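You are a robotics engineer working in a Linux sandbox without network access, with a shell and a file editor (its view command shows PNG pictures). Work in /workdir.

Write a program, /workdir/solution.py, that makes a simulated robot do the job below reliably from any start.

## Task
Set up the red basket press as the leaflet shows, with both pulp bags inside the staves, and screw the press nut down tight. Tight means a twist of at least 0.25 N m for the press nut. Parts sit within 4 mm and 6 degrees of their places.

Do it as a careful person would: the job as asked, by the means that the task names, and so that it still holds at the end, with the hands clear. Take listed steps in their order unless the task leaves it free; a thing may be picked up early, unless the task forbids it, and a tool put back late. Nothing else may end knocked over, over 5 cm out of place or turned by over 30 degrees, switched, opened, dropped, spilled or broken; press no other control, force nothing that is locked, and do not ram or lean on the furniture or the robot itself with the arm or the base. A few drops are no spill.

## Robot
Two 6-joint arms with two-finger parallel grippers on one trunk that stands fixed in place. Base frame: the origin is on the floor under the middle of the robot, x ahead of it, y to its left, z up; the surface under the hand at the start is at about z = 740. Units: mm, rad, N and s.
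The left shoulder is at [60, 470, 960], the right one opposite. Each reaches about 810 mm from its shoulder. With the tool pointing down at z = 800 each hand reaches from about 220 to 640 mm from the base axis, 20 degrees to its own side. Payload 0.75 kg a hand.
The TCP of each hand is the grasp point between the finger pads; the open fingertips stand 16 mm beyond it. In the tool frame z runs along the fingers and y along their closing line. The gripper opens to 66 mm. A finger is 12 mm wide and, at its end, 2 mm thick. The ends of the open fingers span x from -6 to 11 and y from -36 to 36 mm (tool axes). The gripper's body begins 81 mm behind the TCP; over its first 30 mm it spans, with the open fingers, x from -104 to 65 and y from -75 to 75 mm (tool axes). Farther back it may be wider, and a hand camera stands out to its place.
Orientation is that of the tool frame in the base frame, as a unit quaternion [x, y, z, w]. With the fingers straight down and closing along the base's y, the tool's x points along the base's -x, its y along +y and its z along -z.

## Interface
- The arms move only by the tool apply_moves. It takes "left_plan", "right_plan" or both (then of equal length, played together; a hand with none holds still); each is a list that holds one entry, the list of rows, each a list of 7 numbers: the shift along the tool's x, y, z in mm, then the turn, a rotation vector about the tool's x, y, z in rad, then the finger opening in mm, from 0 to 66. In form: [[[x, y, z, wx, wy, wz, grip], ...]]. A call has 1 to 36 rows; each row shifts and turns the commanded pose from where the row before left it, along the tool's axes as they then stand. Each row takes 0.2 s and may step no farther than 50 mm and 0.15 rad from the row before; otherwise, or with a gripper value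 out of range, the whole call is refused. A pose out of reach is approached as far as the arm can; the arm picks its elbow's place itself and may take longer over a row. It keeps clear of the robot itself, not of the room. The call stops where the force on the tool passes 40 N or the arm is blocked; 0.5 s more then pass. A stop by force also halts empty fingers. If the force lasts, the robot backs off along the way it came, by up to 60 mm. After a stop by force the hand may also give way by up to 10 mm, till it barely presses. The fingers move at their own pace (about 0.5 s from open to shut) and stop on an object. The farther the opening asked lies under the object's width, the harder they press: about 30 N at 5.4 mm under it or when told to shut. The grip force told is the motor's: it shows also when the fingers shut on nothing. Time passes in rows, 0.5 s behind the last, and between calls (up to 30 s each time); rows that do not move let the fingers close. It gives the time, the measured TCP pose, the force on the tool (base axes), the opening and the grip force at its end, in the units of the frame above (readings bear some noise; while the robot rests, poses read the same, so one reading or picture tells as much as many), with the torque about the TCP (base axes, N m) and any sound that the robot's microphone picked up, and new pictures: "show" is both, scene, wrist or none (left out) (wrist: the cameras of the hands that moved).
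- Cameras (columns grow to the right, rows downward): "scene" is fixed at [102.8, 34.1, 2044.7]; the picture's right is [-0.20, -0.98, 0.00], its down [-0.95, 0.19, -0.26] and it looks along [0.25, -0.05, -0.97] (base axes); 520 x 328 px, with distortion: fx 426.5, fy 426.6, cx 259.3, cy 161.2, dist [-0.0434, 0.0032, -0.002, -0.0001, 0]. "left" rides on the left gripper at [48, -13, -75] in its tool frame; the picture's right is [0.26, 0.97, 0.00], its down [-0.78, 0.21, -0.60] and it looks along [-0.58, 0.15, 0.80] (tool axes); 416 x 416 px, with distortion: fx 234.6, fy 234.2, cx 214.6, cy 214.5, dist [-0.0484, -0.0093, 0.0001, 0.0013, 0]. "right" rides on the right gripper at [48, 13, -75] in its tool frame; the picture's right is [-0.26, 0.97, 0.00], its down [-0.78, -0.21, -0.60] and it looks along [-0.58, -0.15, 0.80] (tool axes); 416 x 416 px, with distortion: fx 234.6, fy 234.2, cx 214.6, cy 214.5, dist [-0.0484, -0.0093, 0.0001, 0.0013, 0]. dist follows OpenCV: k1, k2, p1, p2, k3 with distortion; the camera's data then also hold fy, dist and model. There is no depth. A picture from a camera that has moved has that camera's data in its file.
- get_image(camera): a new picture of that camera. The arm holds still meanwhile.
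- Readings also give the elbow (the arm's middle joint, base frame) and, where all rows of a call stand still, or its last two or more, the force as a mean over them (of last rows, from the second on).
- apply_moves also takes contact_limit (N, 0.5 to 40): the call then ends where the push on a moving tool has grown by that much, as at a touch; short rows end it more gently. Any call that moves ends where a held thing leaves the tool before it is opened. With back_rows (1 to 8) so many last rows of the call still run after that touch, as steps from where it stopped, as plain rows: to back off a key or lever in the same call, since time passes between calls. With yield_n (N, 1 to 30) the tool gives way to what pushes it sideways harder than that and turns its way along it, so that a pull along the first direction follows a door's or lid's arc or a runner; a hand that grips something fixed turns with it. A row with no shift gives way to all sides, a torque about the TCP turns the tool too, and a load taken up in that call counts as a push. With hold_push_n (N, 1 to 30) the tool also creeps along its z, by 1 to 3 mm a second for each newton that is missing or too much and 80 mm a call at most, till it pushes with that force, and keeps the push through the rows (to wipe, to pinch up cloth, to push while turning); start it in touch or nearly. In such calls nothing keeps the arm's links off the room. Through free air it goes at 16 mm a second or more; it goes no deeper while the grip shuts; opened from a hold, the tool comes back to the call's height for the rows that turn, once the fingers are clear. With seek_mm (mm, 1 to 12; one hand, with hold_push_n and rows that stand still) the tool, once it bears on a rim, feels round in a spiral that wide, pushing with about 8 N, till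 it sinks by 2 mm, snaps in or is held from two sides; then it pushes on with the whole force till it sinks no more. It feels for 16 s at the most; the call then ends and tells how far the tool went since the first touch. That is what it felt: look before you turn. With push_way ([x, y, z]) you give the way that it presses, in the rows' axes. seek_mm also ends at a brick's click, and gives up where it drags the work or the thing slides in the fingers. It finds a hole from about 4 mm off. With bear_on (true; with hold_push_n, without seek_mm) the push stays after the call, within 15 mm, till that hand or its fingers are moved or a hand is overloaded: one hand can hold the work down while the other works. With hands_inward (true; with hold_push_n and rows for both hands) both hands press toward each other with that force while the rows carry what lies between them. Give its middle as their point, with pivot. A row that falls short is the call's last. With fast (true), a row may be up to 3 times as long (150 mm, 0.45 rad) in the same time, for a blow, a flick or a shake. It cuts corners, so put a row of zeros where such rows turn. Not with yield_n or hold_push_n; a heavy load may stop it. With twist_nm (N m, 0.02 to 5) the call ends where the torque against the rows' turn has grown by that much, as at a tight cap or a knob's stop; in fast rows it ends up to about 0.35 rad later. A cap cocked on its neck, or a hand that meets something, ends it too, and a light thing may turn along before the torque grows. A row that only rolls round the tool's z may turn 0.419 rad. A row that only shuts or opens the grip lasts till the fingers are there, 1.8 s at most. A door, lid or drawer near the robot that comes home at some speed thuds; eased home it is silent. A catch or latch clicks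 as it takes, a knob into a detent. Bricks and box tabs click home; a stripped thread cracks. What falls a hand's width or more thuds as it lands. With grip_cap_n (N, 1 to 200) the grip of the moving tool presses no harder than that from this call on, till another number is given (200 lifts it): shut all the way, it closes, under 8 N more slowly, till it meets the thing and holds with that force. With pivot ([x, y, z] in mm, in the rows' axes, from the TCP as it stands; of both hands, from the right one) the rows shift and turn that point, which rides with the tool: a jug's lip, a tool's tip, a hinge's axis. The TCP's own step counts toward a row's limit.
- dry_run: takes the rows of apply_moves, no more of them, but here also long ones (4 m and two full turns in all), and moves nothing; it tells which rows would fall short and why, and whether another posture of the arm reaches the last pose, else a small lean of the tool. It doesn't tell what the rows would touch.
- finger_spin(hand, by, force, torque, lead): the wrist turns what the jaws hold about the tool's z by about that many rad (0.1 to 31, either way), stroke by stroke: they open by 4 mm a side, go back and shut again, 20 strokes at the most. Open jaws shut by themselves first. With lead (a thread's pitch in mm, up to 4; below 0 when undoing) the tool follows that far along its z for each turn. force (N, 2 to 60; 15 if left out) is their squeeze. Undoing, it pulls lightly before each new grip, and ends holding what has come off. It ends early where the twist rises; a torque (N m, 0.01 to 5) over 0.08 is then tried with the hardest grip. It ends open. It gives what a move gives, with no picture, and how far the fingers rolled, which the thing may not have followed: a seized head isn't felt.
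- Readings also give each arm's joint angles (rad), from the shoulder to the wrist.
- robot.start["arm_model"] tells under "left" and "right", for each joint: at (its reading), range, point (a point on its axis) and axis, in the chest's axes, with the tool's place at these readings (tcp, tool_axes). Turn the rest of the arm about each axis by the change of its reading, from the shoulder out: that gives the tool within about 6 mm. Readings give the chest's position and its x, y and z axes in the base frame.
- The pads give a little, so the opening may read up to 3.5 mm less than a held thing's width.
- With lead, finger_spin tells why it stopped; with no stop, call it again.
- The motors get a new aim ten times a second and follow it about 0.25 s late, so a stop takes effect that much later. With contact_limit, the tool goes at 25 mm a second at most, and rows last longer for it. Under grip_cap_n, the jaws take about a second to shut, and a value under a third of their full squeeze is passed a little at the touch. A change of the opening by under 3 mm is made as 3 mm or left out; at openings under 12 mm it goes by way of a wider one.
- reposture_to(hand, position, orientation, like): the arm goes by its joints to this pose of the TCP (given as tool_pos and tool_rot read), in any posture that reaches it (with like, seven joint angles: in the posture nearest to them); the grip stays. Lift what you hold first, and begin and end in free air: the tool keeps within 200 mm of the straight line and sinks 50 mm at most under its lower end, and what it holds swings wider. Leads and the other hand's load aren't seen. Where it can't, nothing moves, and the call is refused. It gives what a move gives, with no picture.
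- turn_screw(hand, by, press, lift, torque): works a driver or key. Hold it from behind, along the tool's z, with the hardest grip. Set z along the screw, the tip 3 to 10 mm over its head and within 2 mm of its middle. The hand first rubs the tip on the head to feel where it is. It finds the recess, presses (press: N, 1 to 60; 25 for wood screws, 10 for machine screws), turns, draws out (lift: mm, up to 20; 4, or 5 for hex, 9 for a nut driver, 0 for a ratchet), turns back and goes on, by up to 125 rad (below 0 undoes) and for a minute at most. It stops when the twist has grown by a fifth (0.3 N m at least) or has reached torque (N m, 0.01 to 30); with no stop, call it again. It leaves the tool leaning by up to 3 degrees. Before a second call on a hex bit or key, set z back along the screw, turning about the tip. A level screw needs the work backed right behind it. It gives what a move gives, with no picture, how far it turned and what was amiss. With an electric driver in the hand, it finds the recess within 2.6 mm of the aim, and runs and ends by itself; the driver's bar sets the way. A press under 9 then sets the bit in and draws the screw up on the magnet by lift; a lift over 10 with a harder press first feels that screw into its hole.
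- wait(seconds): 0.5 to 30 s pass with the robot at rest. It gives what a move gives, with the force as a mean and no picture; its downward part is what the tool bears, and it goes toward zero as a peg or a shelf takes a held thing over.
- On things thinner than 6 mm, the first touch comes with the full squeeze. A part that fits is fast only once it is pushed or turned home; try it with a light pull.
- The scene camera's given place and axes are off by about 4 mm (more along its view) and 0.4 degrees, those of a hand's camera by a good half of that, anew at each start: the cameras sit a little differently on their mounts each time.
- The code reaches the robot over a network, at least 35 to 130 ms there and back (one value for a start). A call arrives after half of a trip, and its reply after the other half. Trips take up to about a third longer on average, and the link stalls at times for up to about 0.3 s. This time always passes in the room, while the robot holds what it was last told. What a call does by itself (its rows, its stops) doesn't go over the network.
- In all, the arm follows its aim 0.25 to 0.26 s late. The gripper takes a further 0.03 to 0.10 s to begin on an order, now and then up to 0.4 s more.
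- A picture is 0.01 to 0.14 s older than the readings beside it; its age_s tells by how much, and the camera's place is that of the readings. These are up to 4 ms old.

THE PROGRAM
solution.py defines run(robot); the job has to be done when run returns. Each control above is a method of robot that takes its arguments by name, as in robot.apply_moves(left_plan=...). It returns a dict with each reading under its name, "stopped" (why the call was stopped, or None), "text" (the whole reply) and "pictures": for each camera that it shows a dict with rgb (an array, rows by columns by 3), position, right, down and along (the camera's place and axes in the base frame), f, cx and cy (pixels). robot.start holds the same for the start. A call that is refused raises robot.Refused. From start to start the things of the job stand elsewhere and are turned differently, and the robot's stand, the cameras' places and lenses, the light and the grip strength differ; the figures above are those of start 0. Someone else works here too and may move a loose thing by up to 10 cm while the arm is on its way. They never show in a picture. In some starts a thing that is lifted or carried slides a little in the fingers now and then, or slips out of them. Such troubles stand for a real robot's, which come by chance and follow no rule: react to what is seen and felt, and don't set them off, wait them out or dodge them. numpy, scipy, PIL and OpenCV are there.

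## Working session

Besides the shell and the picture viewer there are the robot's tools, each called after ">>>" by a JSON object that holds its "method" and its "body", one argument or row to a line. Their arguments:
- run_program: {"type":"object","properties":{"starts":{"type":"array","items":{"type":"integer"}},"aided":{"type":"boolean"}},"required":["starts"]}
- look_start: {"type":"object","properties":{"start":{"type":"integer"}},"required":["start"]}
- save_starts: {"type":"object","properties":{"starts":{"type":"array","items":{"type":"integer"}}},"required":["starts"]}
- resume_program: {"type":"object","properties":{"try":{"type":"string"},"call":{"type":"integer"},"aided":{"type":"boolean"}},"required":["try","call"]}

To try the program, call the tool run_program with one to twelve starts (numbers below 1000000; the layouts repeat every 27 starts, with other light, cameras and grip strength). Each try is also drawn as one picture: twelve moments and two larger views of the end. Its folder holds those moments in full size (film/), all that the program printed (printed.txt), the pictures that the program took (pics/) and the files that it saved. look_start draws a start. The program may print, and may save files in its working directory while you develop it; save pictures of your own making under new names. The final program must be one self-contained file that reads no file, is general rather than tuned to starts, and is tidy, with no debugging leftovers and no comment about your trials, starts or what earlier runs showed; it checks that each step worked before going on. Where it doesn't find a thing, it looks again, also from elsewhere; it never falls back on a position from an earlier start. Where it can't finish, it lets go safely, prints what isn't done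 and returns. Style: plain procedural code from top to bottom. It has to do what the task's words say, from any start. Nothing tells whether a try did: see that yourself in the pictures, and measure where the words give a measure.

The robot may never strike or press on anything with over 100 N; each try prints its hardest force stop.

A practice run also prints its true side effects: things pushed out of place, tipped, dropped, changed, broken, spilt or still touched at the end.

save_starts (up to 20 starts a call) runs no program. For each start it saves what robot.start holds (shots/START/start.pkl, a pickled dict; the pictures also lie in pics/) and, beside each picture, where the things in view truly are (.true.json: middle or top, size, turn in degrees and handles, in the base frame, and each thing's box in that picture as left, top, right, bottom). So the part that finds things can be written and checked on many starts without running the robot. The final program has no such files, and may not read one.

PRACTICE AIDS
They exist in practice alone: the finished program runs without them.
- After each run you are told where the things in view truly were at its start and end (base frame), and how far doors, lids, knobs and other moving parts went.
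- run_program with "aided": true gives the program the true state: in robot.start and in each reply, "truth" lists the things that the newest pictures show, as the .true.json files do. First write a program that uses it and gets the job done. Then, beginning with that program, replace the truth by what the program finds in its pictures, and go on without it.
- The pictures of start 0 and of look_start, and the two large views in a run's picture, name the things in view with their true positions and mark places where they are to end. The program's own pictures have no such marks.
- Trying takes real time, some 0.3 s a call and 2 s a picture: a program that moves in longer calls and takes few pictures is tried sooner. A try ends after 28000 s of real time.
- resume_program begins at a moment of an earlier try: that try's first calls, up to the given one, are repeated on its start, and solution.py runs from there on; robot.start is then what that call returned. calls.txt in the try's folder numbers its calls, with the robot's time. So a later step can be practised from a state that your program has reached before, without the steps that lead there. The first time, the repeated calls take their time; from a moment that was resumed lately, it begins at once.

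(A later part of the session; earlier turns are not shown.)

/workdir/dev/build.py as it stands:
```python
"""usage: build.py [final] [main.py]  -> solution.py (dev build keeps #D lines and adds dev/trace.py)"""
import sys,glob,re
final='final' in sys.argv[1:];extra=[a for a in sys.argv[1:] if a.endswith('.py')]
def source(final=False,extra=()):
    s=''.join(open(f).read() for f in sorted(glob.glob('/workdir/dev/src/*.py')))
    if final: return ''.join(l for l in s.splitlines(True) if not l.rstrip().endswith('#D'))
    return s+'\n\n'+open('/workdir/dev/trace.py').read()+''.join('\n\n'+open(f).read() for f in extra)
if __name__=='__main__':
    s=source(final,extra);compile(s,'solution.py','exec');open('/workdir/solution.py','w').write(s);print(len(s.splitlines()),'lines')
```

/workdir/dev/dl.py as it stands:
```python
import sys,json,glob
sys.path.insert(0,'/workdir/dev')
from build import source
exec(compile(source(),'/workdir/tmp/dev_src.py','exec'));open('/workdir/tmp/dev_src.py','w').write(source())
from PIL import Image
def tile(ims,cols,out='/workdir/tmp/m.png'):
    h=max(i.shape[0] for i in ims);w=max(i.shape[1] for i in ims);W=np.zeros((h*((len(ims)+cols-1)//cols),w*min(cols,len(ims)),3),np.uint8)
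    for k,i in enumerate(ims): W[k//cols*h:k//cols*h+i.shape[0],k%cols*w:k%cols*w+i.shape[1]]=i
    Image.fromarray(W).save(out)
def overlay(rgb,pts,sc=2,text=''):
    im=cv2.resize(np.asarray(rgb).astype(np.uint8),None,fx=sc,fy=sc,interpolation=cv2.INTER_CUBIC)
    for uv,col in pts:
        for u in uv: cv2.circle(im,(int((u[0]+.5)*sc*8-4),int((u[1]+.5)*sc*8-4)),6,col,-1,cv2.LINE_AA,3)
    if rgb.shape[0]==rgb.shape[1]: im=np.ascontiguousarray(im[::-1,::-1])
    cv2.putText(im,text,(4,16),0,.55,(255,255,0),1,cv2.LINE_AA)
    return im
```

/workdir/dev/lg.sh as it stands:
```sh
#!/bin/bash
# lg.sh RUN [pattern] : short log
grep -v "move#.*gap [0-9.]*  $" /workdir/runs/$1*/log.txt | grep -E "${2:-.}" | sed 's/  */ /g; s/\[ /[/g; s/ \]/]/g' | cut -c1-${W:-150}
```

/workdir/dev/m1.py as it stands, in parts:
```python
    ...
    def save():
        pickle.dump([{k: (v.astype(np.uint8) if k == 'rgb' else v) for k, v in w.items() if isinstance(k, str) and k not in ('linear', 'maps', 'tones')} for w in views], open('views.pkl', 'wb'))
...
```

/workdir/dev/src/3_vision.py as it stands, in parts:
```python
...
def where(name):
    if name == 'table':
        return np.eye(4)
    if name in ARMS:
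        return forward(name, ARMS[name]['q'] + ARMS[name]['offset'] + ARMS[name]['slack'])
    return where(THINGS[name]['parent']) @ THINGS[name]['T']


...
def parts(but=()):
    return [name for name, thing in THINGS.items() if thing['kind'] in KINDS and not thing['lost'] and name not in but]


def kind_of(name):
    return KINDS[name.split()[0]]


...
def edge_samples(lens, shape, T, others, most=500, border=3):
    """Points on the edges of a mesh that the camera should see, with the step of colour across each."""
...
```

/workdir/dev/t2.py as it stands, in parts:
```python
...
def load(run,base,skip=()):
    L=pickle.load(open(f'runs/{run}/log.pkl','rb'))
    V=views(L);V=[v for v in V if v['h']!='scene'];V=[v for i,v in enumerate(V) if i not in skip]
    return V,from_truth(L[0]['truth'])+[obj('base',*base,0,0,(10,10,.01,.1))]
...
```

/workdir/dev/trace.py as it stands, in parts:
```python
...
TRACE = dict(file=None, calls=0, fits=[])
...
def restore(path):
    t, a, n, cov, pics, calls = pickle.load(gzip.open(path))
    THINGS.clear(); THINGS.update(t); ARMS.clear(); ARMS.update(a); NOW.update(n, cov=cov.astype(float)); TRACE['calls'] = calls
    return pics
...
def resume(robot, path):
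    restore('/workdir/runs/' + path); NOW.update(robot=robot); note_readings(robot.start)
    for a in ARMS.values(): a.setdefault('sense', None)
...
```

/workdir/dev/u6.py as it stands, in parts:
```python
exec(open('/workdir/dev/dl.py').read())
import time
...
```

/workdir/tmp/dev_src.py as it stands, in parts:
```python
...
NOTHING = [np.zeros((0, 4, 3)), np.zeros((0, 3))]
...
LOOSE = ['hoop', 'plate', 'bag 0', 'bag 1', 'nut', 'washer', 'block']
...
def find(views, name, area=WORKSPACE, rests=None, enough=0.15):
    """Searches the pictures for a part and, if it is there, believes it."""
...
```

View /workdir/start0/pics/000_scene.png

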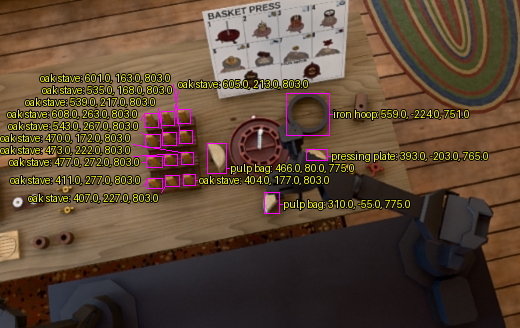

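```bash
cd /workdir; ls runs; ls runs/030_start8 runs/030_start8/pics runs/030_start8/ck; ls shots; W=170 dev/lg.sh 024 | head -120; df -h /workdir | tail -1
```

```text
002_start1
004_start0
005_start0
006_start11
007_start22
007_start3
007_start4
008_start1
009_start1
009_start13
010_start1
011_start1
012_start1
012_start5
013_start1
014_start1
015_start1
016_start1
017_start1
018_start1
019_start1
020_start1
021_start1
022_start1
023_start1
024_start1
025_start1
026_start1
027_start1
028_start1
029_start1
030_start0
030_start11
030_start13
030_start14
030_start16
030_start19
030_start2
030_start24
030_start25
030_start26
030_start3
030_start8
runs/030_start8:
calls.pkl
calls.txt
ck
film
film.png
log.txt
pics
printed.txt
solution.py
views.pkl

runs/030_start8/ck:
end0025.gz
pic0003.gz
pic0005.gz
pic0007.gz
pic0009.gz
pic0011.gz
pic0014.gz
pic0016.gz
pic0018.gz
pic0020.gz
pic0022.gz
pic0024.gz
survey0025.gz

runs/030_start8/pics:
000_left.json
000_left.png
000_right.json
000_right.png
000_scene.json
000_scene.png
004_scene.json
004_scene.png
007_left.json
007_left.png
009_left.json
009_left.png
012_left.json
012_left.png
014_left.json
014_left.png
018_right.json
018_right.png
021_right.json
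021_right.png
024_right.json
024_right.png
026_right.json
026_right.png
029_right.json
029_right.png
031_right.json
031_right.png
0
1
10
11
12
13
14
15
16
17
18
19
2
20
21
22
23
24
25
26
27
28
29
3
30
31
32
33
34
35
36
37
38
39
4
5
6
7
8
9
 picture #509 ['right']
 fit right base n=30 sh=0.03 m=0.42 s=1.0 [0.18 -0.37 0.24 -0. -0. 0.02] sw 0.02 NO
 fit right rack n=94 sh=0.14 m=0.63 s=0.5 [-0.1 0.25 0.22 0.03 0.01 -0.] sw -0.04 
 fit right hoop n=319 sh=0.48 m=0.82 s=3.8 [-0.58 0.54 0.56 0.2 0.03 0.15] sw 0.09 
 fit right plate n=193 sh=0.39 m=0.73 s=1.6 [-0.21 0.08 0.07 0.03 0.04 -0.04] sw 0.06 
 fit right plate n=193 sh=0.39 m=0.73 s=0.5 [-0.08 0.03 0.01 0. 0. -0.02] sw 0.06 
PLAN block right cost 2.1 t30 d91 36.0
 travel right 2 [0.3 1. 0.91 -0.56 1.25 1.86]
 picture #511 ['right']
 fit right base None
 fit right rack None
 fit right hoop None
 fit right plate None
 fit right block n=100 sh=0.40 m=0.76 s=5.9 [-1.29 3.06 0.68 -0.54 -0.07 0.45] sw -0.23 
 settle right 0 [-0.25 2.79 2.04]
 settle right 1 [-0.04 -0.46 -0.37]
 settle right 0 [2.55 0.84 1.27]
 settle right 1 [-3.68 -0.21 -3.2]
 move#517 right 2 lag [6.9 3.3 20.5 -2.7 -9.9 11.2] at [631.1 -403.7 770.7] F [-2. -1. 3.1] gap 35.3 {'grip_cap_n': 200} 
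 shut right block 35.3 36.0 [2.23 -3.64 2.36 0.01 0. -0.] 20.2
 picture #519 ['right']
 fit right base None
 fit right rack None
 fit right hoop None
 fit right plate None
 fit right block n=176 sh=0.60 m=0.77 s=0.8 [0.39 -0.2 -0.92 -0.38 0.35 -0.15] sw -0.09 
 travel right 3 [0.55 0.65 0.96 0.45 1.23 -1.02]
 picture #521 ['right']
 fit right base None
 fit right rack n=151 sh=0.29 m=0.69 s=2.1 [-2.55 -0.14 0.3 -0.02 0.23 0.12] sw 0.01 
 fit right hoop n=115 sh=0.19 m=0.82 s=3.5 [-0.64 0.72 0.5 0.1 0.17 0.06] sw 0.10 
 fit right plate n=36 sh=0.09 m=0.82 s=0.0 [-0.05 0.01 0.01 0.01 0. 0.02] sw -0.00 
 fit right block n=185 sh=0.63 m=0.69 s=0.3 [0.02 0.05 0.1 -0.03 -0.1 0.] sw -0.11 
CHECKPOINT block_over 521
 settle right 0 [-1.28 0.83 0.18]
 settle right 0 [1.1 -0.8 1.54]
 picture #525 ['right']
 fit right base None
 fit right rack n=143 sh=0.27 m=0.63 s=1.5 [-0.82 0.19 0.45 0.03 0.08 0.04] sw -0.03 
 fit right hoop n=147 sh=0.24 m=0.80 s=2.3 [-0.16 -0.05 -0.49 -0. 0.03 0.03] sw 0.05 
 fit right plate n=37 sh=0.09 m=0.80 s=0.1 [-0.07 0.03 0.01 0.01 0. 0.01] sw -0.02 
 fit right block n=191 sh=0.65 m=0.67 s=0.4 [0.08 0.04 0.05 0. -0.17 0.06] sw -0.11 
== sighted [-0.9 0.5 44.7 -0.1 0.4 0.4] sd [0.29 0.44 0.51 0.17 0.37 0.24]
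 settle right 0 [0.45 -0.42 -1.5]
 settle right 1 [0.31 -1.57 1.06]
 settle right 2 [0.77 0.41 3.52]
 settle right 3 [0.81 -0.26 -2.2]
== poised [-0.8 0.3 45.2 -0. 0.1 0.5] sd [0.46 0.54 0.61 0.19 0.38 0.25]
== pushed [-1.3 -0.2 34.6 -0.1 0.3 0.6] sd [0.51 0.57 0.64 0.19 0.38 0.25]
== pushed [-1.2 -0.2 29.7 -0.2 0.2 0.5] sd [0.53 0.59 0.66 0.19 0.39 0.25]
== down [1. -0.3 1.1 0.2 0.2 -0.4] sd [0.64 0.66 0.73 0.2 0.4 0.26]
 picture #535 ['right']
 fit right base n=13 sh=0.01 m=0.74 s=0.2 [0.21 0.2 0.21 0.03 -0.03 -0.01] sw 0.06 NO
 fit right rack n=145 sh=0.27 m=0.54 s=0.4 [-0.42 0.37 0.5 0.04 0.07 -0.02] sw -0.02 NO
 fit right hoop n=257 sh=0.40 m=0.78 s=0.6 [-0.12 0.12 -0.16 0.02 0.04 0.01] sw 0.09 
 fit right plate n=46 sh=0.10 m=0.66 s=0.0 [-0. 0.02 0.03 0.01 0. 0.04] sw 0.03 
 fit right block n=135 sh=0.54 m=0.73 s=1.8 [-0.98 0.75 0.4 -0.91 -0.88 -0.8] sw -0.14 
== seated [1. -0.7 0.4 0.9 0.9 -0.8] sd [0.43 0.53 0.71 0.43 0.97 0.23]
CHECKPOINT block 535
PLAN washer right cost 2.7 t-20 d100 34.0
 travel right 2 [-0.05 0.61 1.64 -0.03 1.19 0.04]
 picture #537 ['right']
 fit right base None
 fit right rack None
 fit right hoop None
 fit right plate None
 fit right washer n=133 sh=0.83 m=0.79 s=0.9 [-8.83 6.79 0.3 -0.02 0. 0.] sw -0.08 
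 settle right 0 [-0.63 1.81 0.61]
 settle right 0 [-3.21 -0.31 -2.08]
 settle right 1 [-0.42 -0.86 0.04]
 move#542 right 2 lag [2.6 11.6 12.6 1.9 -3.2 0.5] at [437.3 -488.8 771.7] F [1.8 -0.6 5.] gap 33.1 {'grip_cap_n': 200} 
 shut right washer 33.1 34.0 [0.41 -0.86 0.1 0. 0. 0.01] 19.7
 picture #544 ['right']
 fit right base None
 fit right rack None
 fit right hoop None
 fit right plate None
 fit right washer n=144 sh=0.72 m=0.64 s=0.2 [0.46 0.26 -0.37 0.16 -1. -0.02] sw 0.01 
 travel right 2 [0.79 0.63 1. -0.27 1.2 -2.22]
 picture #546 ['right']
 fit right base n=39 sh=0.04 m=0.57 s=0.5 [0.45 -0.07 -0.07 -0.02 -0.03 0.01] sw -0.08 NO
 fit right rack n=15 sh=0.02 m=0.71 s=0.0 [0.07 -0.22 -0.19 -0.03 -0.01 -0.] sw -0.00 NO
 fit right hoop n=283 sh=0.45 m=0.83 s=1.3 [0.06 -0.13 0.73 0. 0.01 -0.03] sw 0.09 
 fit right plate n=59 sh=0.17 m=0.77 s=0.1 [-0.04 0.05 -0.01 0.01 0.01 -0.] sw 0.01 
 fit right washer n=136 sh=0.72 m=0.73 s=0.1 [-0.05 -0.05 -0.21 -0.19 -0.16 0.01] sw -0.05 
CHECKPOINT washer_over 546
 settle right 0 [-1.34 1.04 -1.84]
 settle right 0 [0.35 0.4 0.79]
 picture #550 ['right']
 fit right base n=39 sh=0.04 m=0.63 s=0.6 [0.34 0.01 0.07 0.01 -0.01 0.01] sw -0.05 NO
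 fit right rack n=17 sh=0.03 m=0.63 s=0.0 [-0.03 -0.04 -0.05 -0.01 -0. 0.01] sw -0.00 NO
 fit right hoop n=279 sh=0.45 m=0.82 s=1.7 [-0. -0.39 -0.08 -0.03 0. 0.01] sw 0.06 
 fit right plate n=62 sh=0.18 m=0.79 s=0.2 [-0.08 0.04 -0.02 0.01 0.01 -0.02] sw -0.02 
 fit right washer n=133 sh=0.69 m=0.70 s=0.3 [0.02 -0.05 -0.26 -0.72 0.31 -0.02] sw -0.02 
== sighted [-0.5 -0.6 21. 0.4 -0.1 0.3] sd [0.25 0.28 0.57 1.19 1.49 1.66]
 settle right 0 [0.08 0.85 -0.61]
 settle right 1 [0.35 -0.31 -0.21]
== poised [-0.4 0.3 19.2 0.1 -0.1 0.3] sd [0.32 0.35 0.6 1.19 1.49 1.66]
== pushed [0.6 0.4 16.6 0.1 -0.4 0.2] sd [0.35 0.38 0.62 1.19 1.49 1.66]
== stirred [0.6 0.1 9.5 -0.2 -0.1 -0.] sd [0.37 0.41 0.64 1.19 1.49 1.66]
== down [0.3 0.2 6.3 0.5 0.2 -0.1] sd [0.41 0.44 0.66 1.19 1.49 1.66]
 picture #558 ['right']
 fit right base n=37 sh=0.04 m=0.56 s=1.4 [0.61 -0.77 -0.05 -0.08 -0.05 -0.01] sw -0.09 NO
 fit right rack n=24 sh=0.04 m=0.39 s=0.4 [-0.29 -0.59 -0.51 -0.09 0.01 0.04] sw -0.00 NO
 fit right hoop n=217 sh=0.39 m=0.82 s=1.0 [0.04 0.59 0.05 0.09 -0. -0.05] sw 0.11 
 fit right plate n=72 sh=0.23 m=0.78 s=0.1 [0.01 0.06 -0.01 0.01 -0. 0.03] sw -0.02 
 fit right washer n=74 sh=0.52 m=0.81 s=0.0 [-0.1 -0.13 -0.19 -0.02 0.12 0.02] sw 0.01 
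== seated [0.1 0.1 -0.2 0. -0.1 0.] sd [0.29 0.32 1.37 1.65 1.65 2.58]
CHECKPOINT washer 558
PLAN nut right cost 1.4 t30 d88 28.0
 travel right 1 [0.1 0.63 1.65 -0.74 0.66 1.65]
 picture #560 ['right']
 fit right base None
 fit right rack None
 fit right hoop None
 fit right plate None
 fit right nut n=213 sh=0.48 m=0.67 s=0.4 [-2.18 1.45 -0.38 -0.06 0.01 -0.24] sw -0.01 
 settle right 0 [0.3 1.94 1.29]
 settle right 1 [-1.31 -1.08 -0.37]
 move#564 right 2 lag [3.6 13.6 -0.1 10.6 11.8 -5.9] at [567. -506.6 770.3] F [0.4 0.3 3.1] gap 27.4 {'grip_cap_n': 200} 
/dev/vda        252G  3.2G   78G   4% /
```

```bash
cd /workdir; for r in 024 025; do echo "--- $r"; awk '/^def state\(tag\)/{f=1} f' runs/${r}_start1/solution.py | tail -n +5; done; for s in 0 2 3 8 11 13 14 16 19 24 25 26; do echo "start $s: $(grep find runs/030_start$s/log.txt | sed 's/array//; s/  */ /g; s/ find//; s/[][()]//g' | awk '{ if ($1=="bag") printf "%s %.2f (%d,%d) ", $1,$3,$4,$5; else printf "%s %.2f (%d,%d) ", $1,$2,$3,$4}')"; done
```

```text
--- 024


def fetch(name, z, way):
    plan = direct_plan(name, where('base') @ shift(z=z), way); brief(plan)
    pick(plan); hand, turn = plan['hand'], plan['turn']
    observe(look(hand), name, grip_spread(name, 2, 0.08))
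    carry(name, where('base') @ shift(z=z) @ way[-1] @ turn)
    require(observe(look(hand), name, grip_spread(name, 1, 0.03)), f'the {name} is not in the hand as it was')
    checkpoint(name + '_over')
    return hand, turn
def stack(name, z, mouth, way, depth, drop):
    hand, turn = fetch(name, z, way)
    glide(hand, tool_pose_for(name, where('base') @ shift(z=z + mouth + 14) @ turn))
    feel_in(name, where('base') @ shift(z=z), mouth, turn, depth)
    if drop < mouth - depth:
        glide(hand, tool_pose_for(name, where('base') @ shift(z=z + drop) @ turn), 6)
    state('down')
    let_go(name, 'base')
    put(name, 'base', shift(z=z) @ turn, spread([1.5, 1.5, 4, 0.03, 0.03, 0.05]))
    glide(hand, shift(z=max(hover_height(name, where(hand)), 30)) @ where(hand))
    observe(look(hand), name)
    state('seated'); checkpoint(name)
def main(robot):
    resume(robot, '023_start1/ck/end0508.gz')
    observe(look('right'), 'plate')
    stack('block', 150, 40, shift(z=[4, 25, 55]), 8, 4)
    stack('washer', 174, 16, shift(z=[6, 30]), 6, 6)
    hand, turn = fetch('nut', 180, np.r_[spin('z', np.array([0, -PI / 4, -PI / 2])), shift(z=[25])])
    name = 'nut'; seat = where('base') @ shift(z=180); NOW.update(job=(name, shift(z=180), turn))
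    poise(name, seat @ shift(z=20) @ turn, 2.5, 1)
    poise(name, seat @ shift(z=16) @ turn, 2, 2)
    sight(name, 0.3, grip_spread(name, 0.8, 0.025))
    checkpoint('nut_sighted')
def run(robot): traced(robot, main)
--- 025


def tq(): log('    torque', NOW['reply']['right_torque'], 'F', NOW['reply']['right_ft_force'], 'gap', ARMS['right']['gap'])
def see(tag, doubt=0.0):
    state(tag); tq(); observe(look('left'), 'nut', doubt); state(tag + ' seen')
def main(robot):
    resume(robot, '024_start1/ck/end0575.gz')
    name, seat, turn = NOW['job']; seat = where('base') @ seat; hand = 'right'
    poise(name, seat @ shift(z=13) @ turn, 0.55, 4); state('poised'); tq()
    for k in range(3):
        descend(hand, shift(z=-4) @ where(hand)); state('pushed'); tq()
    see('pushed', grip_spread(name, .5, .02))
    stir(hand, THINGS[name]['T'][:3, 3], 2); see('stirred', grip_spread(name, .5, .02))
    z = (inverse(seat) @ where(name))[2, 3]
    for a in range(3):
        follow(hand, joints_for(hand, tool_pose_for(name, seat @ shift(z=z - 3) @ spin('z', -np.linspace(a, a + 1, 4)[1:] * PI / 6) @ turn)), 15)
        see('turned', grip_spread(name, .5, .02))
    put(name, 'base', inverse(where('base')) @ where(name), spread([1, 1, 2, .05, .05, .05]))
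    set_grip(hand, 46); see('open')
    glide(hand, shift(z=18) @ where(hand)); see('lifted')
def run(robot): traced(robot, main)
start 0: leaflet 0.38 (682,-156) base 0.32 (482,-42) rack 0.27 (518,228) hoop 0.28 (567,-224) plate 0.32 (394,-207) bag 0.32 (466,107) bag 0.27 (301,-63) nut 0.22 (353,-382) washer 0.24 (360,-296) block 0.27 (558,-389) 
start 2: leaflet 0.35 (689,-49) base 0.31 (520,48) rack 0.28 (542,0) hoop 0.34 (551,-160) plate 0.38 (401,-179) bag 0.40 (360,0) bag 0.39 (340,143) nut 0.16 (412,-316) washer 0.25 (490,-306) block 0.30 (588,-322) 
start 3: leaflet 0.38 (678,-120) base 0.31 (475,5) rack 0.30 (570,267) hoop 0.29 (506,0) plate 0.38 (338,-215) bag 0.36 (332,138) bag 0.35 (316,-95) nut 0.17 (287,-330) washer 0.27 (438,-333) block 0.28 (582,-365) 
start 8: leaflet 0.40 (639,-32) base 0.33 (474,3) rack 0.29 (530,282) hoop 0.32 (438,-205) plate 0.36 (279,-217) bag 0.38 (342,113) bag 0.29 (300,-4) nut 0.05 (433,-371) washer 0.08 (434,-374) block 0.27 (581,-323) 
start 11: leaflet 0.29 (664,0) base 0.33 (469,-99) rack 0.33 (465,184) hoop 0.32 (542,-274) plate 0.36 (341,-260) bag 0.38 (319,0) bag 0.31 (301,-97) nut 0.19 (297,0) washer 0.21 (506,-390) block 0.30 (741,0) 
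start 13: leaflet 0.39 (777,-100) base 0.16 (577,-6) rack 0.27 (511,221) hoop 0.24 (639,-166) plate 0.30 (479,-202) bag 0.39 (419,34) bag 0.31 (380,-18) nut 0.17 (446,-337) washer 0.19 (544,-302) block 0.25 (687,0) 
start 14: leaflet 0.39 (667,-223) base 0.29 (467,-152) rack 0.27 (452,73) hoop 0.26 (535,-319) plate 0.37 (337,-379) bag 0.39 (333,-178) bag 0.38 (261,141) nut 0.14 (285,-504) washer 0.17 (363,-489) block 0.23 (462,-515) 
start 16: leaflet 0.39 (677,-168) base 0.32 (516,-145) rack 0.32 (445,0) hoop 0.28 (573,-302) plate 0.35 (381,-358) bag 0.40 (398,-51) bag 0.33 (359,-181) nut 0.21 (341,-513) washer 0.18 (457,-483) block 0.33 (630,-454) 
start 19: leaflet 0.40 (666,-52) base 0.32 (475,108) rack 0.29 (531,371) hoop 0.36 (526,-86) plate 0.37 (339,-51) bag 0.38 (300,180) bag 0.35 (373,157) nut 0.23 (291,0) washer 0.19 (471,-229) block 0.29 (479,-310) 
start 24: leaflet 0.38 (688,-118) base 0.31 (510,45) rack 0.30 (528,319) hoop 0.26 (561,-128) plate 0.36 (347,-182) bag 0.39 (416,0) bag 0.33 (347,19) nut 0.19 (379,-310) washer 0.31 (602,-273) block 0.29 (527,-356) 
start 25: leaflet 0.34 (654,-123) base 0.34 (465,-7) rack 0.26 (396,256) hoop 0.28 (511,-165) plate 0.36 (331,-176) bag 0.41 (323,64) bag 0.37 (565,129) nut 0.27 (593,-402) washer 0.19 (448,-361) block 0.27 (569,-317) 
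start 26: leaflet 0.31 (701,-306) base 0.28 (524,-150) rack 0.27 (505,113) hoop 0.35 (582,-386) plate 0.36 (387,-350) bag 0.37 (347,-115) bag 0.38 (335,-174) nut 0.16 (339,-510) washer 0.21 (510,0) block 0.21 (609,-257) 
```

```bash
cd /workdir; export OMP_NUM_THREADS=1 OPENBLAS_NUM_THREADS=1; python - <<'E'
from PIL import Image
import numpy as np
ims=[Image.open(f'runs/030_start{s}/pics/004_scene.png').convert('RGB').crop((110,0,450,260)).resize((510,390),Image.BICUBIC) for s in (8,14,13,11,26,16)]
W=Image.new('RGB',(510*3,390*2))
for k,i in enumerate(ims): W.paste(i,(k%3*510,k//3*390))
W.save('tmp/m.png')
E
```

```text
(no output)
```

View /workdir/tmp/m.png

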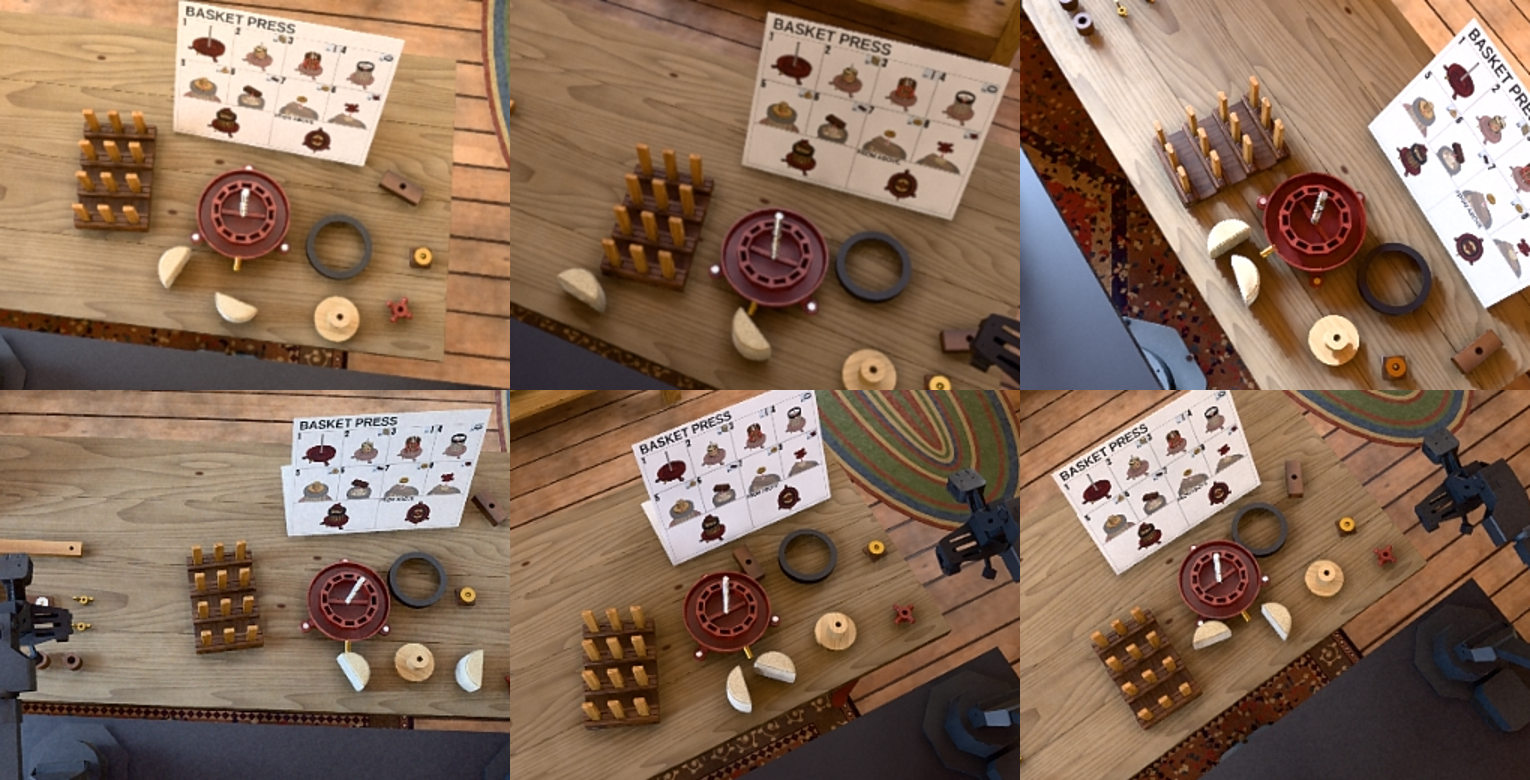

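```bash
cd /workdir; export OMP_NUM_THREADS=1 OPENBLAS_NUM_THREADS=1; cat > dev/v1.py <<'E'
exec(open('/workdir/dev/dl.py').read())
run=glob.glob('/workdir/runs/'+sys.argv[1])[0]
restore(run+'/ck/survey0025.gz')
views=pickle.load(open(run+'/views.pkl','rb'))
for v in views:
    rgb=v['rgb'].astype(np.float32); v.update(rgb=rgb, linear=cv2.GaussianBlur(((rgb + 8) / 263) ** 2.2, (0, 0), 0.5))
TRACE['file']=sys.stdout
for name in LOOSE:
    TRACE['search']=[]
    find(views,name)
    if name in sys.argv[2:]:
        for s in TRACE['search']: print('   ',s[0],s[2][:2,3].round(0),'m %.2f n %d merit %.2f'%s[3:6])
ims=[]
for v in views:
    pts=[]
    for n in parts():
        s=edge_samples(v,kind_of(n)['mesh'],where(n),NOTHING)
        if s is not None: pts.append((s['uv'],(0,255,0)))
    ims.append(overlay(v['rgb'],pts,1.25,v['name']))
tile(ims,3)
E
python dev/v1.py 030_start8 nut washer
```

```text
  find hoop 0.32 (array([ 436.64, -201.28,  740.  ]), 0)
  find plate 0.36 (array([ 279.36, -217.13,  740.  ]), 0)
  find bag 0 0.39 (array([342.95, 110.17, 740.  ]), 62)
  find bag 1 0.28 (array([300.57,  -4.92, 740.  ]), 161)
  find nut 0.05 (array([ 433.15, -371.64,  740.  ]), 52)
    scene [ 433. -372.] m 0.59 n 35 merit 0.07
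    scene [ 435. -376.] m 0.43 n 40 merit 0.02
    scene [ 318. -333.] m 0.60 n 37 merit 0.20
    right [ 315. -338.] m 0.30 n 36 merit -0.03
    right [ 308. -341.] m 0.30 n 71 merit -0.04
    scene [ 321. -335.] m 0.53 n 35 merit 0.14
    right [ 318. -343.] m 0.26 n 35 merit -0.06
    right [ 321. -337.] m 0.25 n 78 merit -0.07
    scene [461. 152.] m 0.24 n 33 merit -0.04
    scene [ 560. -314.] m 0.37 n 37 merit 0.01
    scene [ 410. -364.] m 0.38 n 38 merit 0.01
    scene [ 572. -302.] m 0.39 n 40 merit 0.01
    left [ 622. -445.] m 0.36 n 31 merit 0.00
    left [ 620. -447.] m 0.37 n 26 merit 0.01
    left [ 606. -326.] m 0.33 n 42 merit -0.01
    left [ 562. -329.] m 0.31 n 42 merit -0.01
    left [ 583. -483.] m 0.32 n 29 merit -0.01
    left [ 624. -479.] m 0.31 n 28 merit -0.01
    left [ 556. -331.] m 0.37 n 42 merit 0.00
    left [ 587. -447.] m 0.50 n 31 merit 0.05
    right [ 561. -325.] m 0.32 n 59 merit -0.01
    right [ 578. -315.] m 0.27 n 58 merit -0.02
    right [ 537. -342.] m 0.28 n 59 merit -0.01
    right [ 546. -320.] m 0.27 n 59 merit -0.02
    right [ 398. -385.] m 0.32 n 29 merit -0.01
    right [ 552. -293.] m 0.27 n 65 merit -0.02
    right [ 559. -348.] m 0.27 n 56 merit -0.03
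    right [ 390. -385.] m 0.23 n 30 merit -0.03
    right [ 303. -344.] m 0.39 n 71 merit 0.03
    right [ 557. -320.] m 0.31 n 60 merit -0.01
    right [ 575. -314.] m 0.31 n 59 merit -0.01
    right [ 425. -383.] m 0.34 n 65 merit -0.00
    right [ 544. -339.] m 0.26 n 65 merit -0.02
    right [ 427. -384.] m 0.33 n 65 merit -0.01
    right [ 559. -350.] m 0.31 n 60 merit -0.01
    right [ 310. -344.] m 0.39 n 72 merit 0.03
    right [ 708. -466.] m 0.29 n 65 merit -0.02
    right [ 400. -424.] m 0.41 n 11 merit 0.03
    right [ 552. -326.] m 0.31 n 76 merit -0.02
    right [ 722. -453.] m 0.30 n 64 merit -0.02
    right [ 675. -461.] m 0.29 n 63 merit -0.02
    right [ 587. -507.] m 0.23 n 72 merit -0.05
    right [ 389. -451.] m 0.18 n 22 merit -0.08
  find washer 0.09 (array([ 425.8 , -383.99,  757.  ]), 0)
    scene [ 435. -375.] m 0.79 n 11 merit 0.22
    right [ 433. -376.] m 0.25 n 19 merit -0.05
    right [ 426. -384.] m 0.75 n 40 merit 0.10
    scene [ 321. -332.] m 0.61 n 11 merit 0.02
    scene [ 299. -345.] m 0.34 n 14 merit -0.00
    scene [581.  69.] m 0.21 n 13 merit -0.03
    scene [457. 156.] m 0.26 n 15 merit -0.02
    scene [ 562. -284.] m 0.44 n 11 merit 0.02
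    scene [452. 170.] m 0.28 n 10 merit -0.02
    scene [ 566. -346.] m 0.31 n 11 merit -0.01
    left [ 729. -475.] m 0.30 n 11 merit -0.02
    left [ 782. -472.] m 0.31 n 7 merit -0.02
    left [ 777. -426.] m 0.43 n 11 merit 0.03
    left [ 562. -479.] m 0.31 n 16 merit -0.03
    left [ 584. -331.] m 0.50 n 21 merit 0.04
    left [ 554. -478.] m 0.38 n 14 merit 0.02
    left [ 569. -278.] m 0.31 n 25 merit -0.02
    left [ 618. -427.] m 0.41 n 18 merit 0.02
    right [ 574. -334.] m 0.33 n 35 merit -0.01
    right [ 555. -292.] m 0.42 n 40 merit 0.03
    right [ 555. -310.] m 0.27 n 37 merit -0.03
    right [ 538. -351.] m 0.27 n 37 merit -0.04
    right [ 412. -372.] m 0.48 n 31 merit 0.05
    right [ 391. -394.] m 0.25 n 7 merit -0.03
    right [ 455. -183.] m 0.16 n 40 merit -0.08
    right [ 411. -101.] m 0.41 n 44 merit 0.01
    right [ 426. -384.] m 0.74 n 40 merit 0.09
    scene [ 426. -382.] m 0.52 n 11 merit 0.09
    right [ 427. -384.] m 0.57 n 12 merit 0.15
    right [ 310. -340.] m 0.35 n 29 merit -0.00
    right [ 572. -334.] m 0.37 n 39 merit 0.00
    right [ 561. -455.] m 0.43 n 39 merit 0.01
    right [ 639. -453.] m 0.39 n 33 merit 0.01
    right [ 539. -356.] m 0.39 n 39 merit 0.01
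    right [ 404. -379.] m 0.29 n 37 merit -0.02
    right [ 554. -355.] m 0.17 n 40 merit -0.05
    right [ 617. -259.] m 0.16 n 34 merit -0.04
    right [ 654. -454.] m 0.33 n 37 merit -0.00
    right [ 691. -448.] m 0.35 n 46 merit 0.00
    right [ 691. -451.] m 0.39 n 47 merit 0.01
    right [ 571. -334.] m 0.22 n 28 merit -0.02
    right [ 601. -516.] m 0.25 n 47 merit -0.01
    right [ 579. -506.] m 0.27 n 46 merit -0.01
  find block 0.27 (array([ 583.01, -328.5 ,  740.  ]), 154)
```

View /workdir/tmp/m.png

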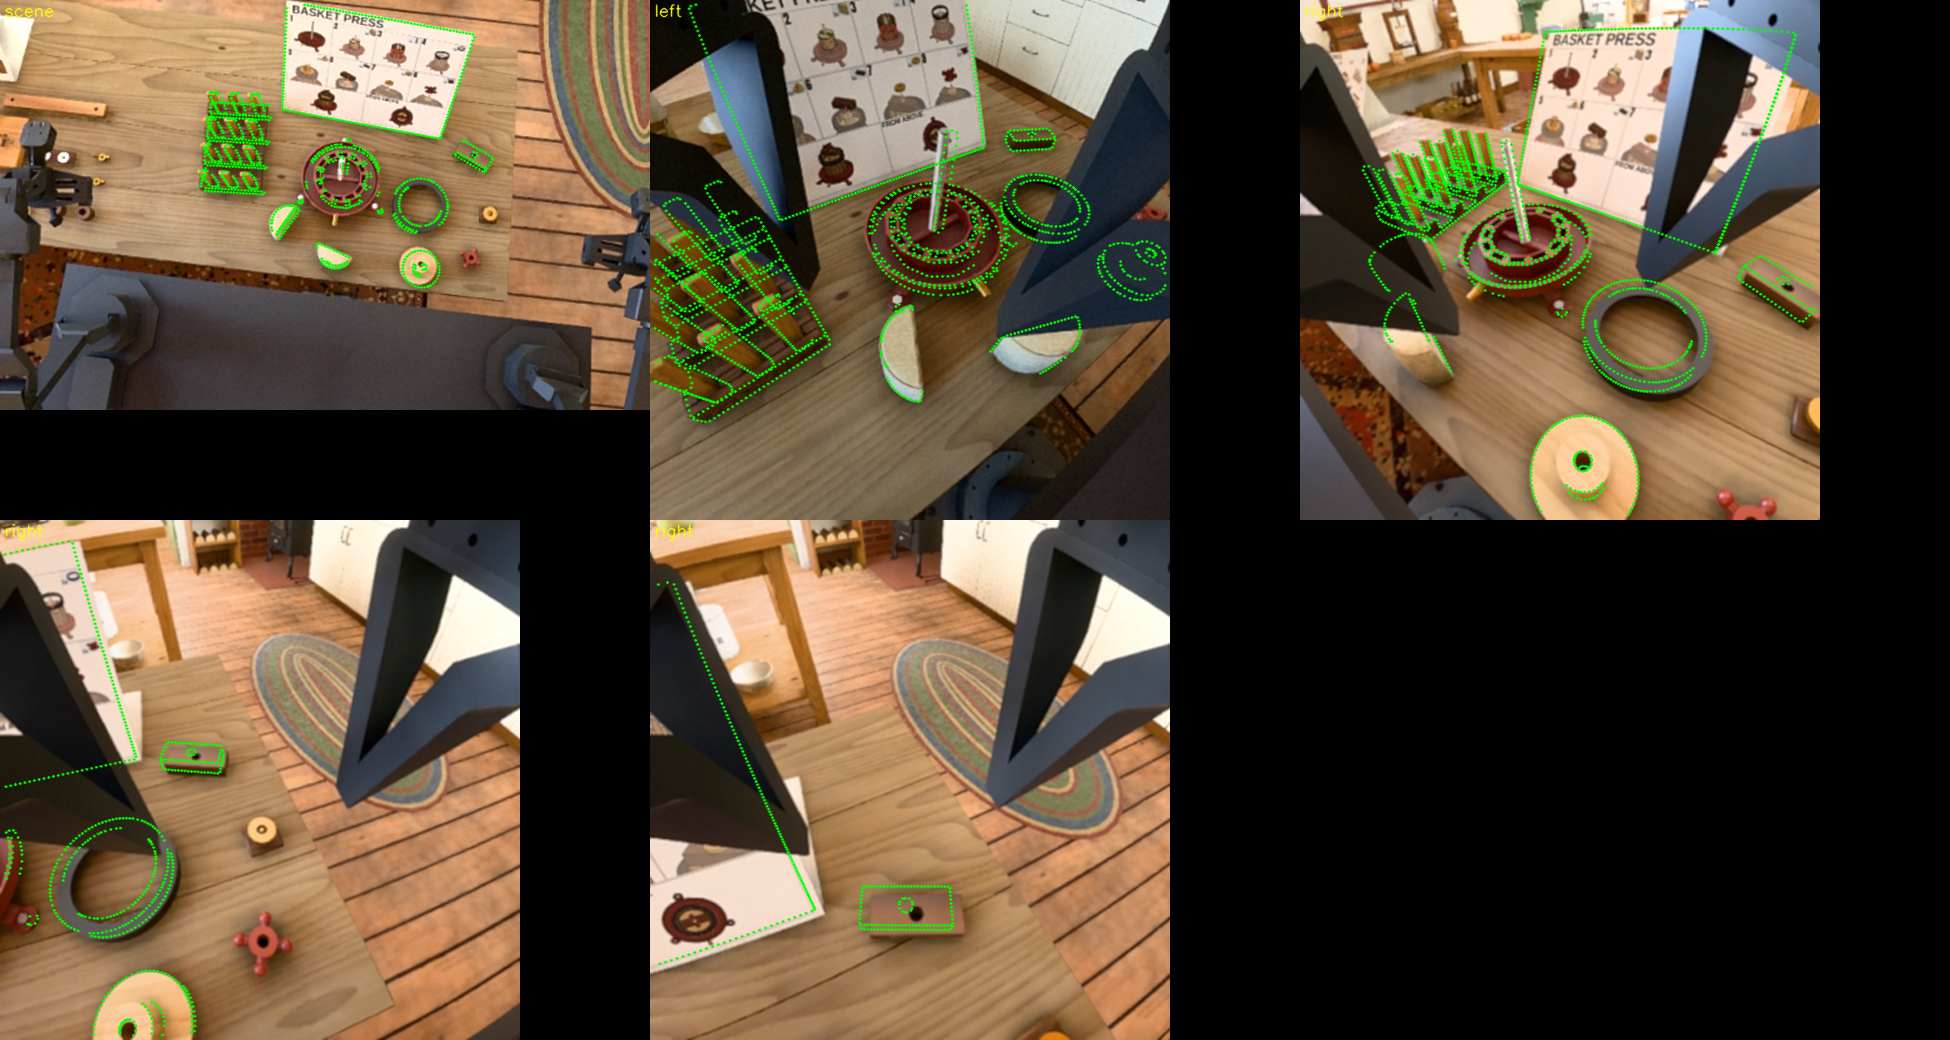

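```bash
cd /workdir; W=170 dev/lg.sh 030_start8 | head -70; export OMP_NUM_THREADS=1 OPENBLAS_NUM_THREADS=1; python dev/ov.py 030_start8 -s 1.1 -c 4
```

```text
 picture #3 ['scene']
 find leaflet 0.4 (array([639.53, -32.09, 740.01]), -4)
 find base 0.33 (array([474.11, 3.47, 740.]), 0)
 fit scene base n=156 sh=0.30 m=0.84 s=0.1 [0.8 0.08 -2.97 -0.05 0.09 0.08] sw 0.00 
 find rack 0.29 (array([530.87, 282.48, 740.]), 4)
 fit scene rack n=321 sh=0.38 m=0.73 s=0.2 [1.42 0.73 2.61 0.04 -0.03 0.06] sw -0.02 
 picture #5 ['left']
 fit left base n=721 sh=0.80 m=0.80 s=2.2 [-7.61 7.89 -9.06 1.97 1.32 -0.77] sw -0.08 
 fit left rack n=39 sh=0.04 m=0.71 s=1.0 [0.58 1.31 0.63 0.08 -0.01 -0.07] sw -0.04 
 picture #7 ['left']
 fit left base n=720 sh=0.80 m=0.80 s=1.3 [2.59 -1.87 1.88 -0.55 -0.41 -0.3] sw -0.05 
 fit left rack n=226 sh=0.25 m=0.77 s=0.4 [0.49 -0.33 0.16 0.01 -0.1 -0.16] sw -0.03 
 picture #9 ['left']
 fit left base n=718 sh=0.80 m=0.79 s=0.7 [-0.42 -1.07 0.39 0.04 -0.11 -0.11] sw -0.05 
 fit left rack None
 picture #11 ['left']
 fit left base n=636 sh=0.73 m=0.81 s=0.1 [-0.2 -0.33 0.04 -0.04 -0.02 -0.02] sw -0.01 
 fit left rack n=177 sh=0.20 m=0.74 s=0.6 [-0.41 0.25 -0.11 -0.08 -0. 0.05] sw -0.08 
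 picture #14 ['right']
 fit right base n=704 sh=0.78 m=0.80 s=0.6 [-7.4 7.07 1.19 0.97 0.57 -1.11] sw 0.04 
 fit right rack n=330 sh=0.37 m=0.77 s=2.3 [0.3 0.11 2.02 0.3 -0.17 -0.07] sw 0.00 
 picture #16 ['right']
 fit right base n=709 sh=0.79 m=0.79 s=2.6 [-0.89 -1.16 -1.21 -0.27 -0.59 -0.1] sw 0.02 
 fit right rack n=223 sh=0.25 m=0.74 s=1.8 [1.09 -0.07 0.97 0.16 -0.07 -0.18] sw 0.06 
 picture #18 ['right']
 fit right base n=716 sh=0.80 m=0.79 s=0.8 [-1.88 0.37 0.22 0.05 0.08 -0.01] sw 0.00 
 fit right rack n=66 sh=0.07 m=0.72 s=0.2 [0.12 -0.04 0. -0.02 0. -0.04] sw -0.07 
 picture #20 ['right']
 fit right base n=492 sh=0.61 m=0.82 s=1.6 [0.04 0.65 0.59 0.04 -0.15 0.1] sw 0.19 
 fit right rack n=260 sh=0.29 m=0.80 s=0.3 [0.27 -0.15 -0.08 -0.02 0.04 -0.08] sw -0.04 
 picture #22 ['right']
 fit right base n=21 sh=0.03 m=0.75 s=0.1 [0.19 0.49 0.52 0.06 -0.02 0.] sw 0.01 
 fit right rack None
 picture #24 ['right']
 fit right base None
 fit right rack None
CHECKPOINT survey 25
 find hoop 0.32 (array([438.14, -205.59, 740.]), 0)
 find plate 0.36 (array([279.36, -217.13, 740.]), 0)
 find bag 0 0.38 (array([342.22, 113.42, 740.]), 62)
 find bag 1 0.29 (array([300.57, -4.92, 740.]), 161)
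 find nut 0.05 (array([433.14, -371.71, 740.]), 52)
 find washer 0.08 (array([434.94, -374.87, 757.]), 0)
 find block 0.27 (array([581.33, -323.66, 740.]), 157)
END calls 25 real 239 cpu 43
CHECKPOINT end 25
```

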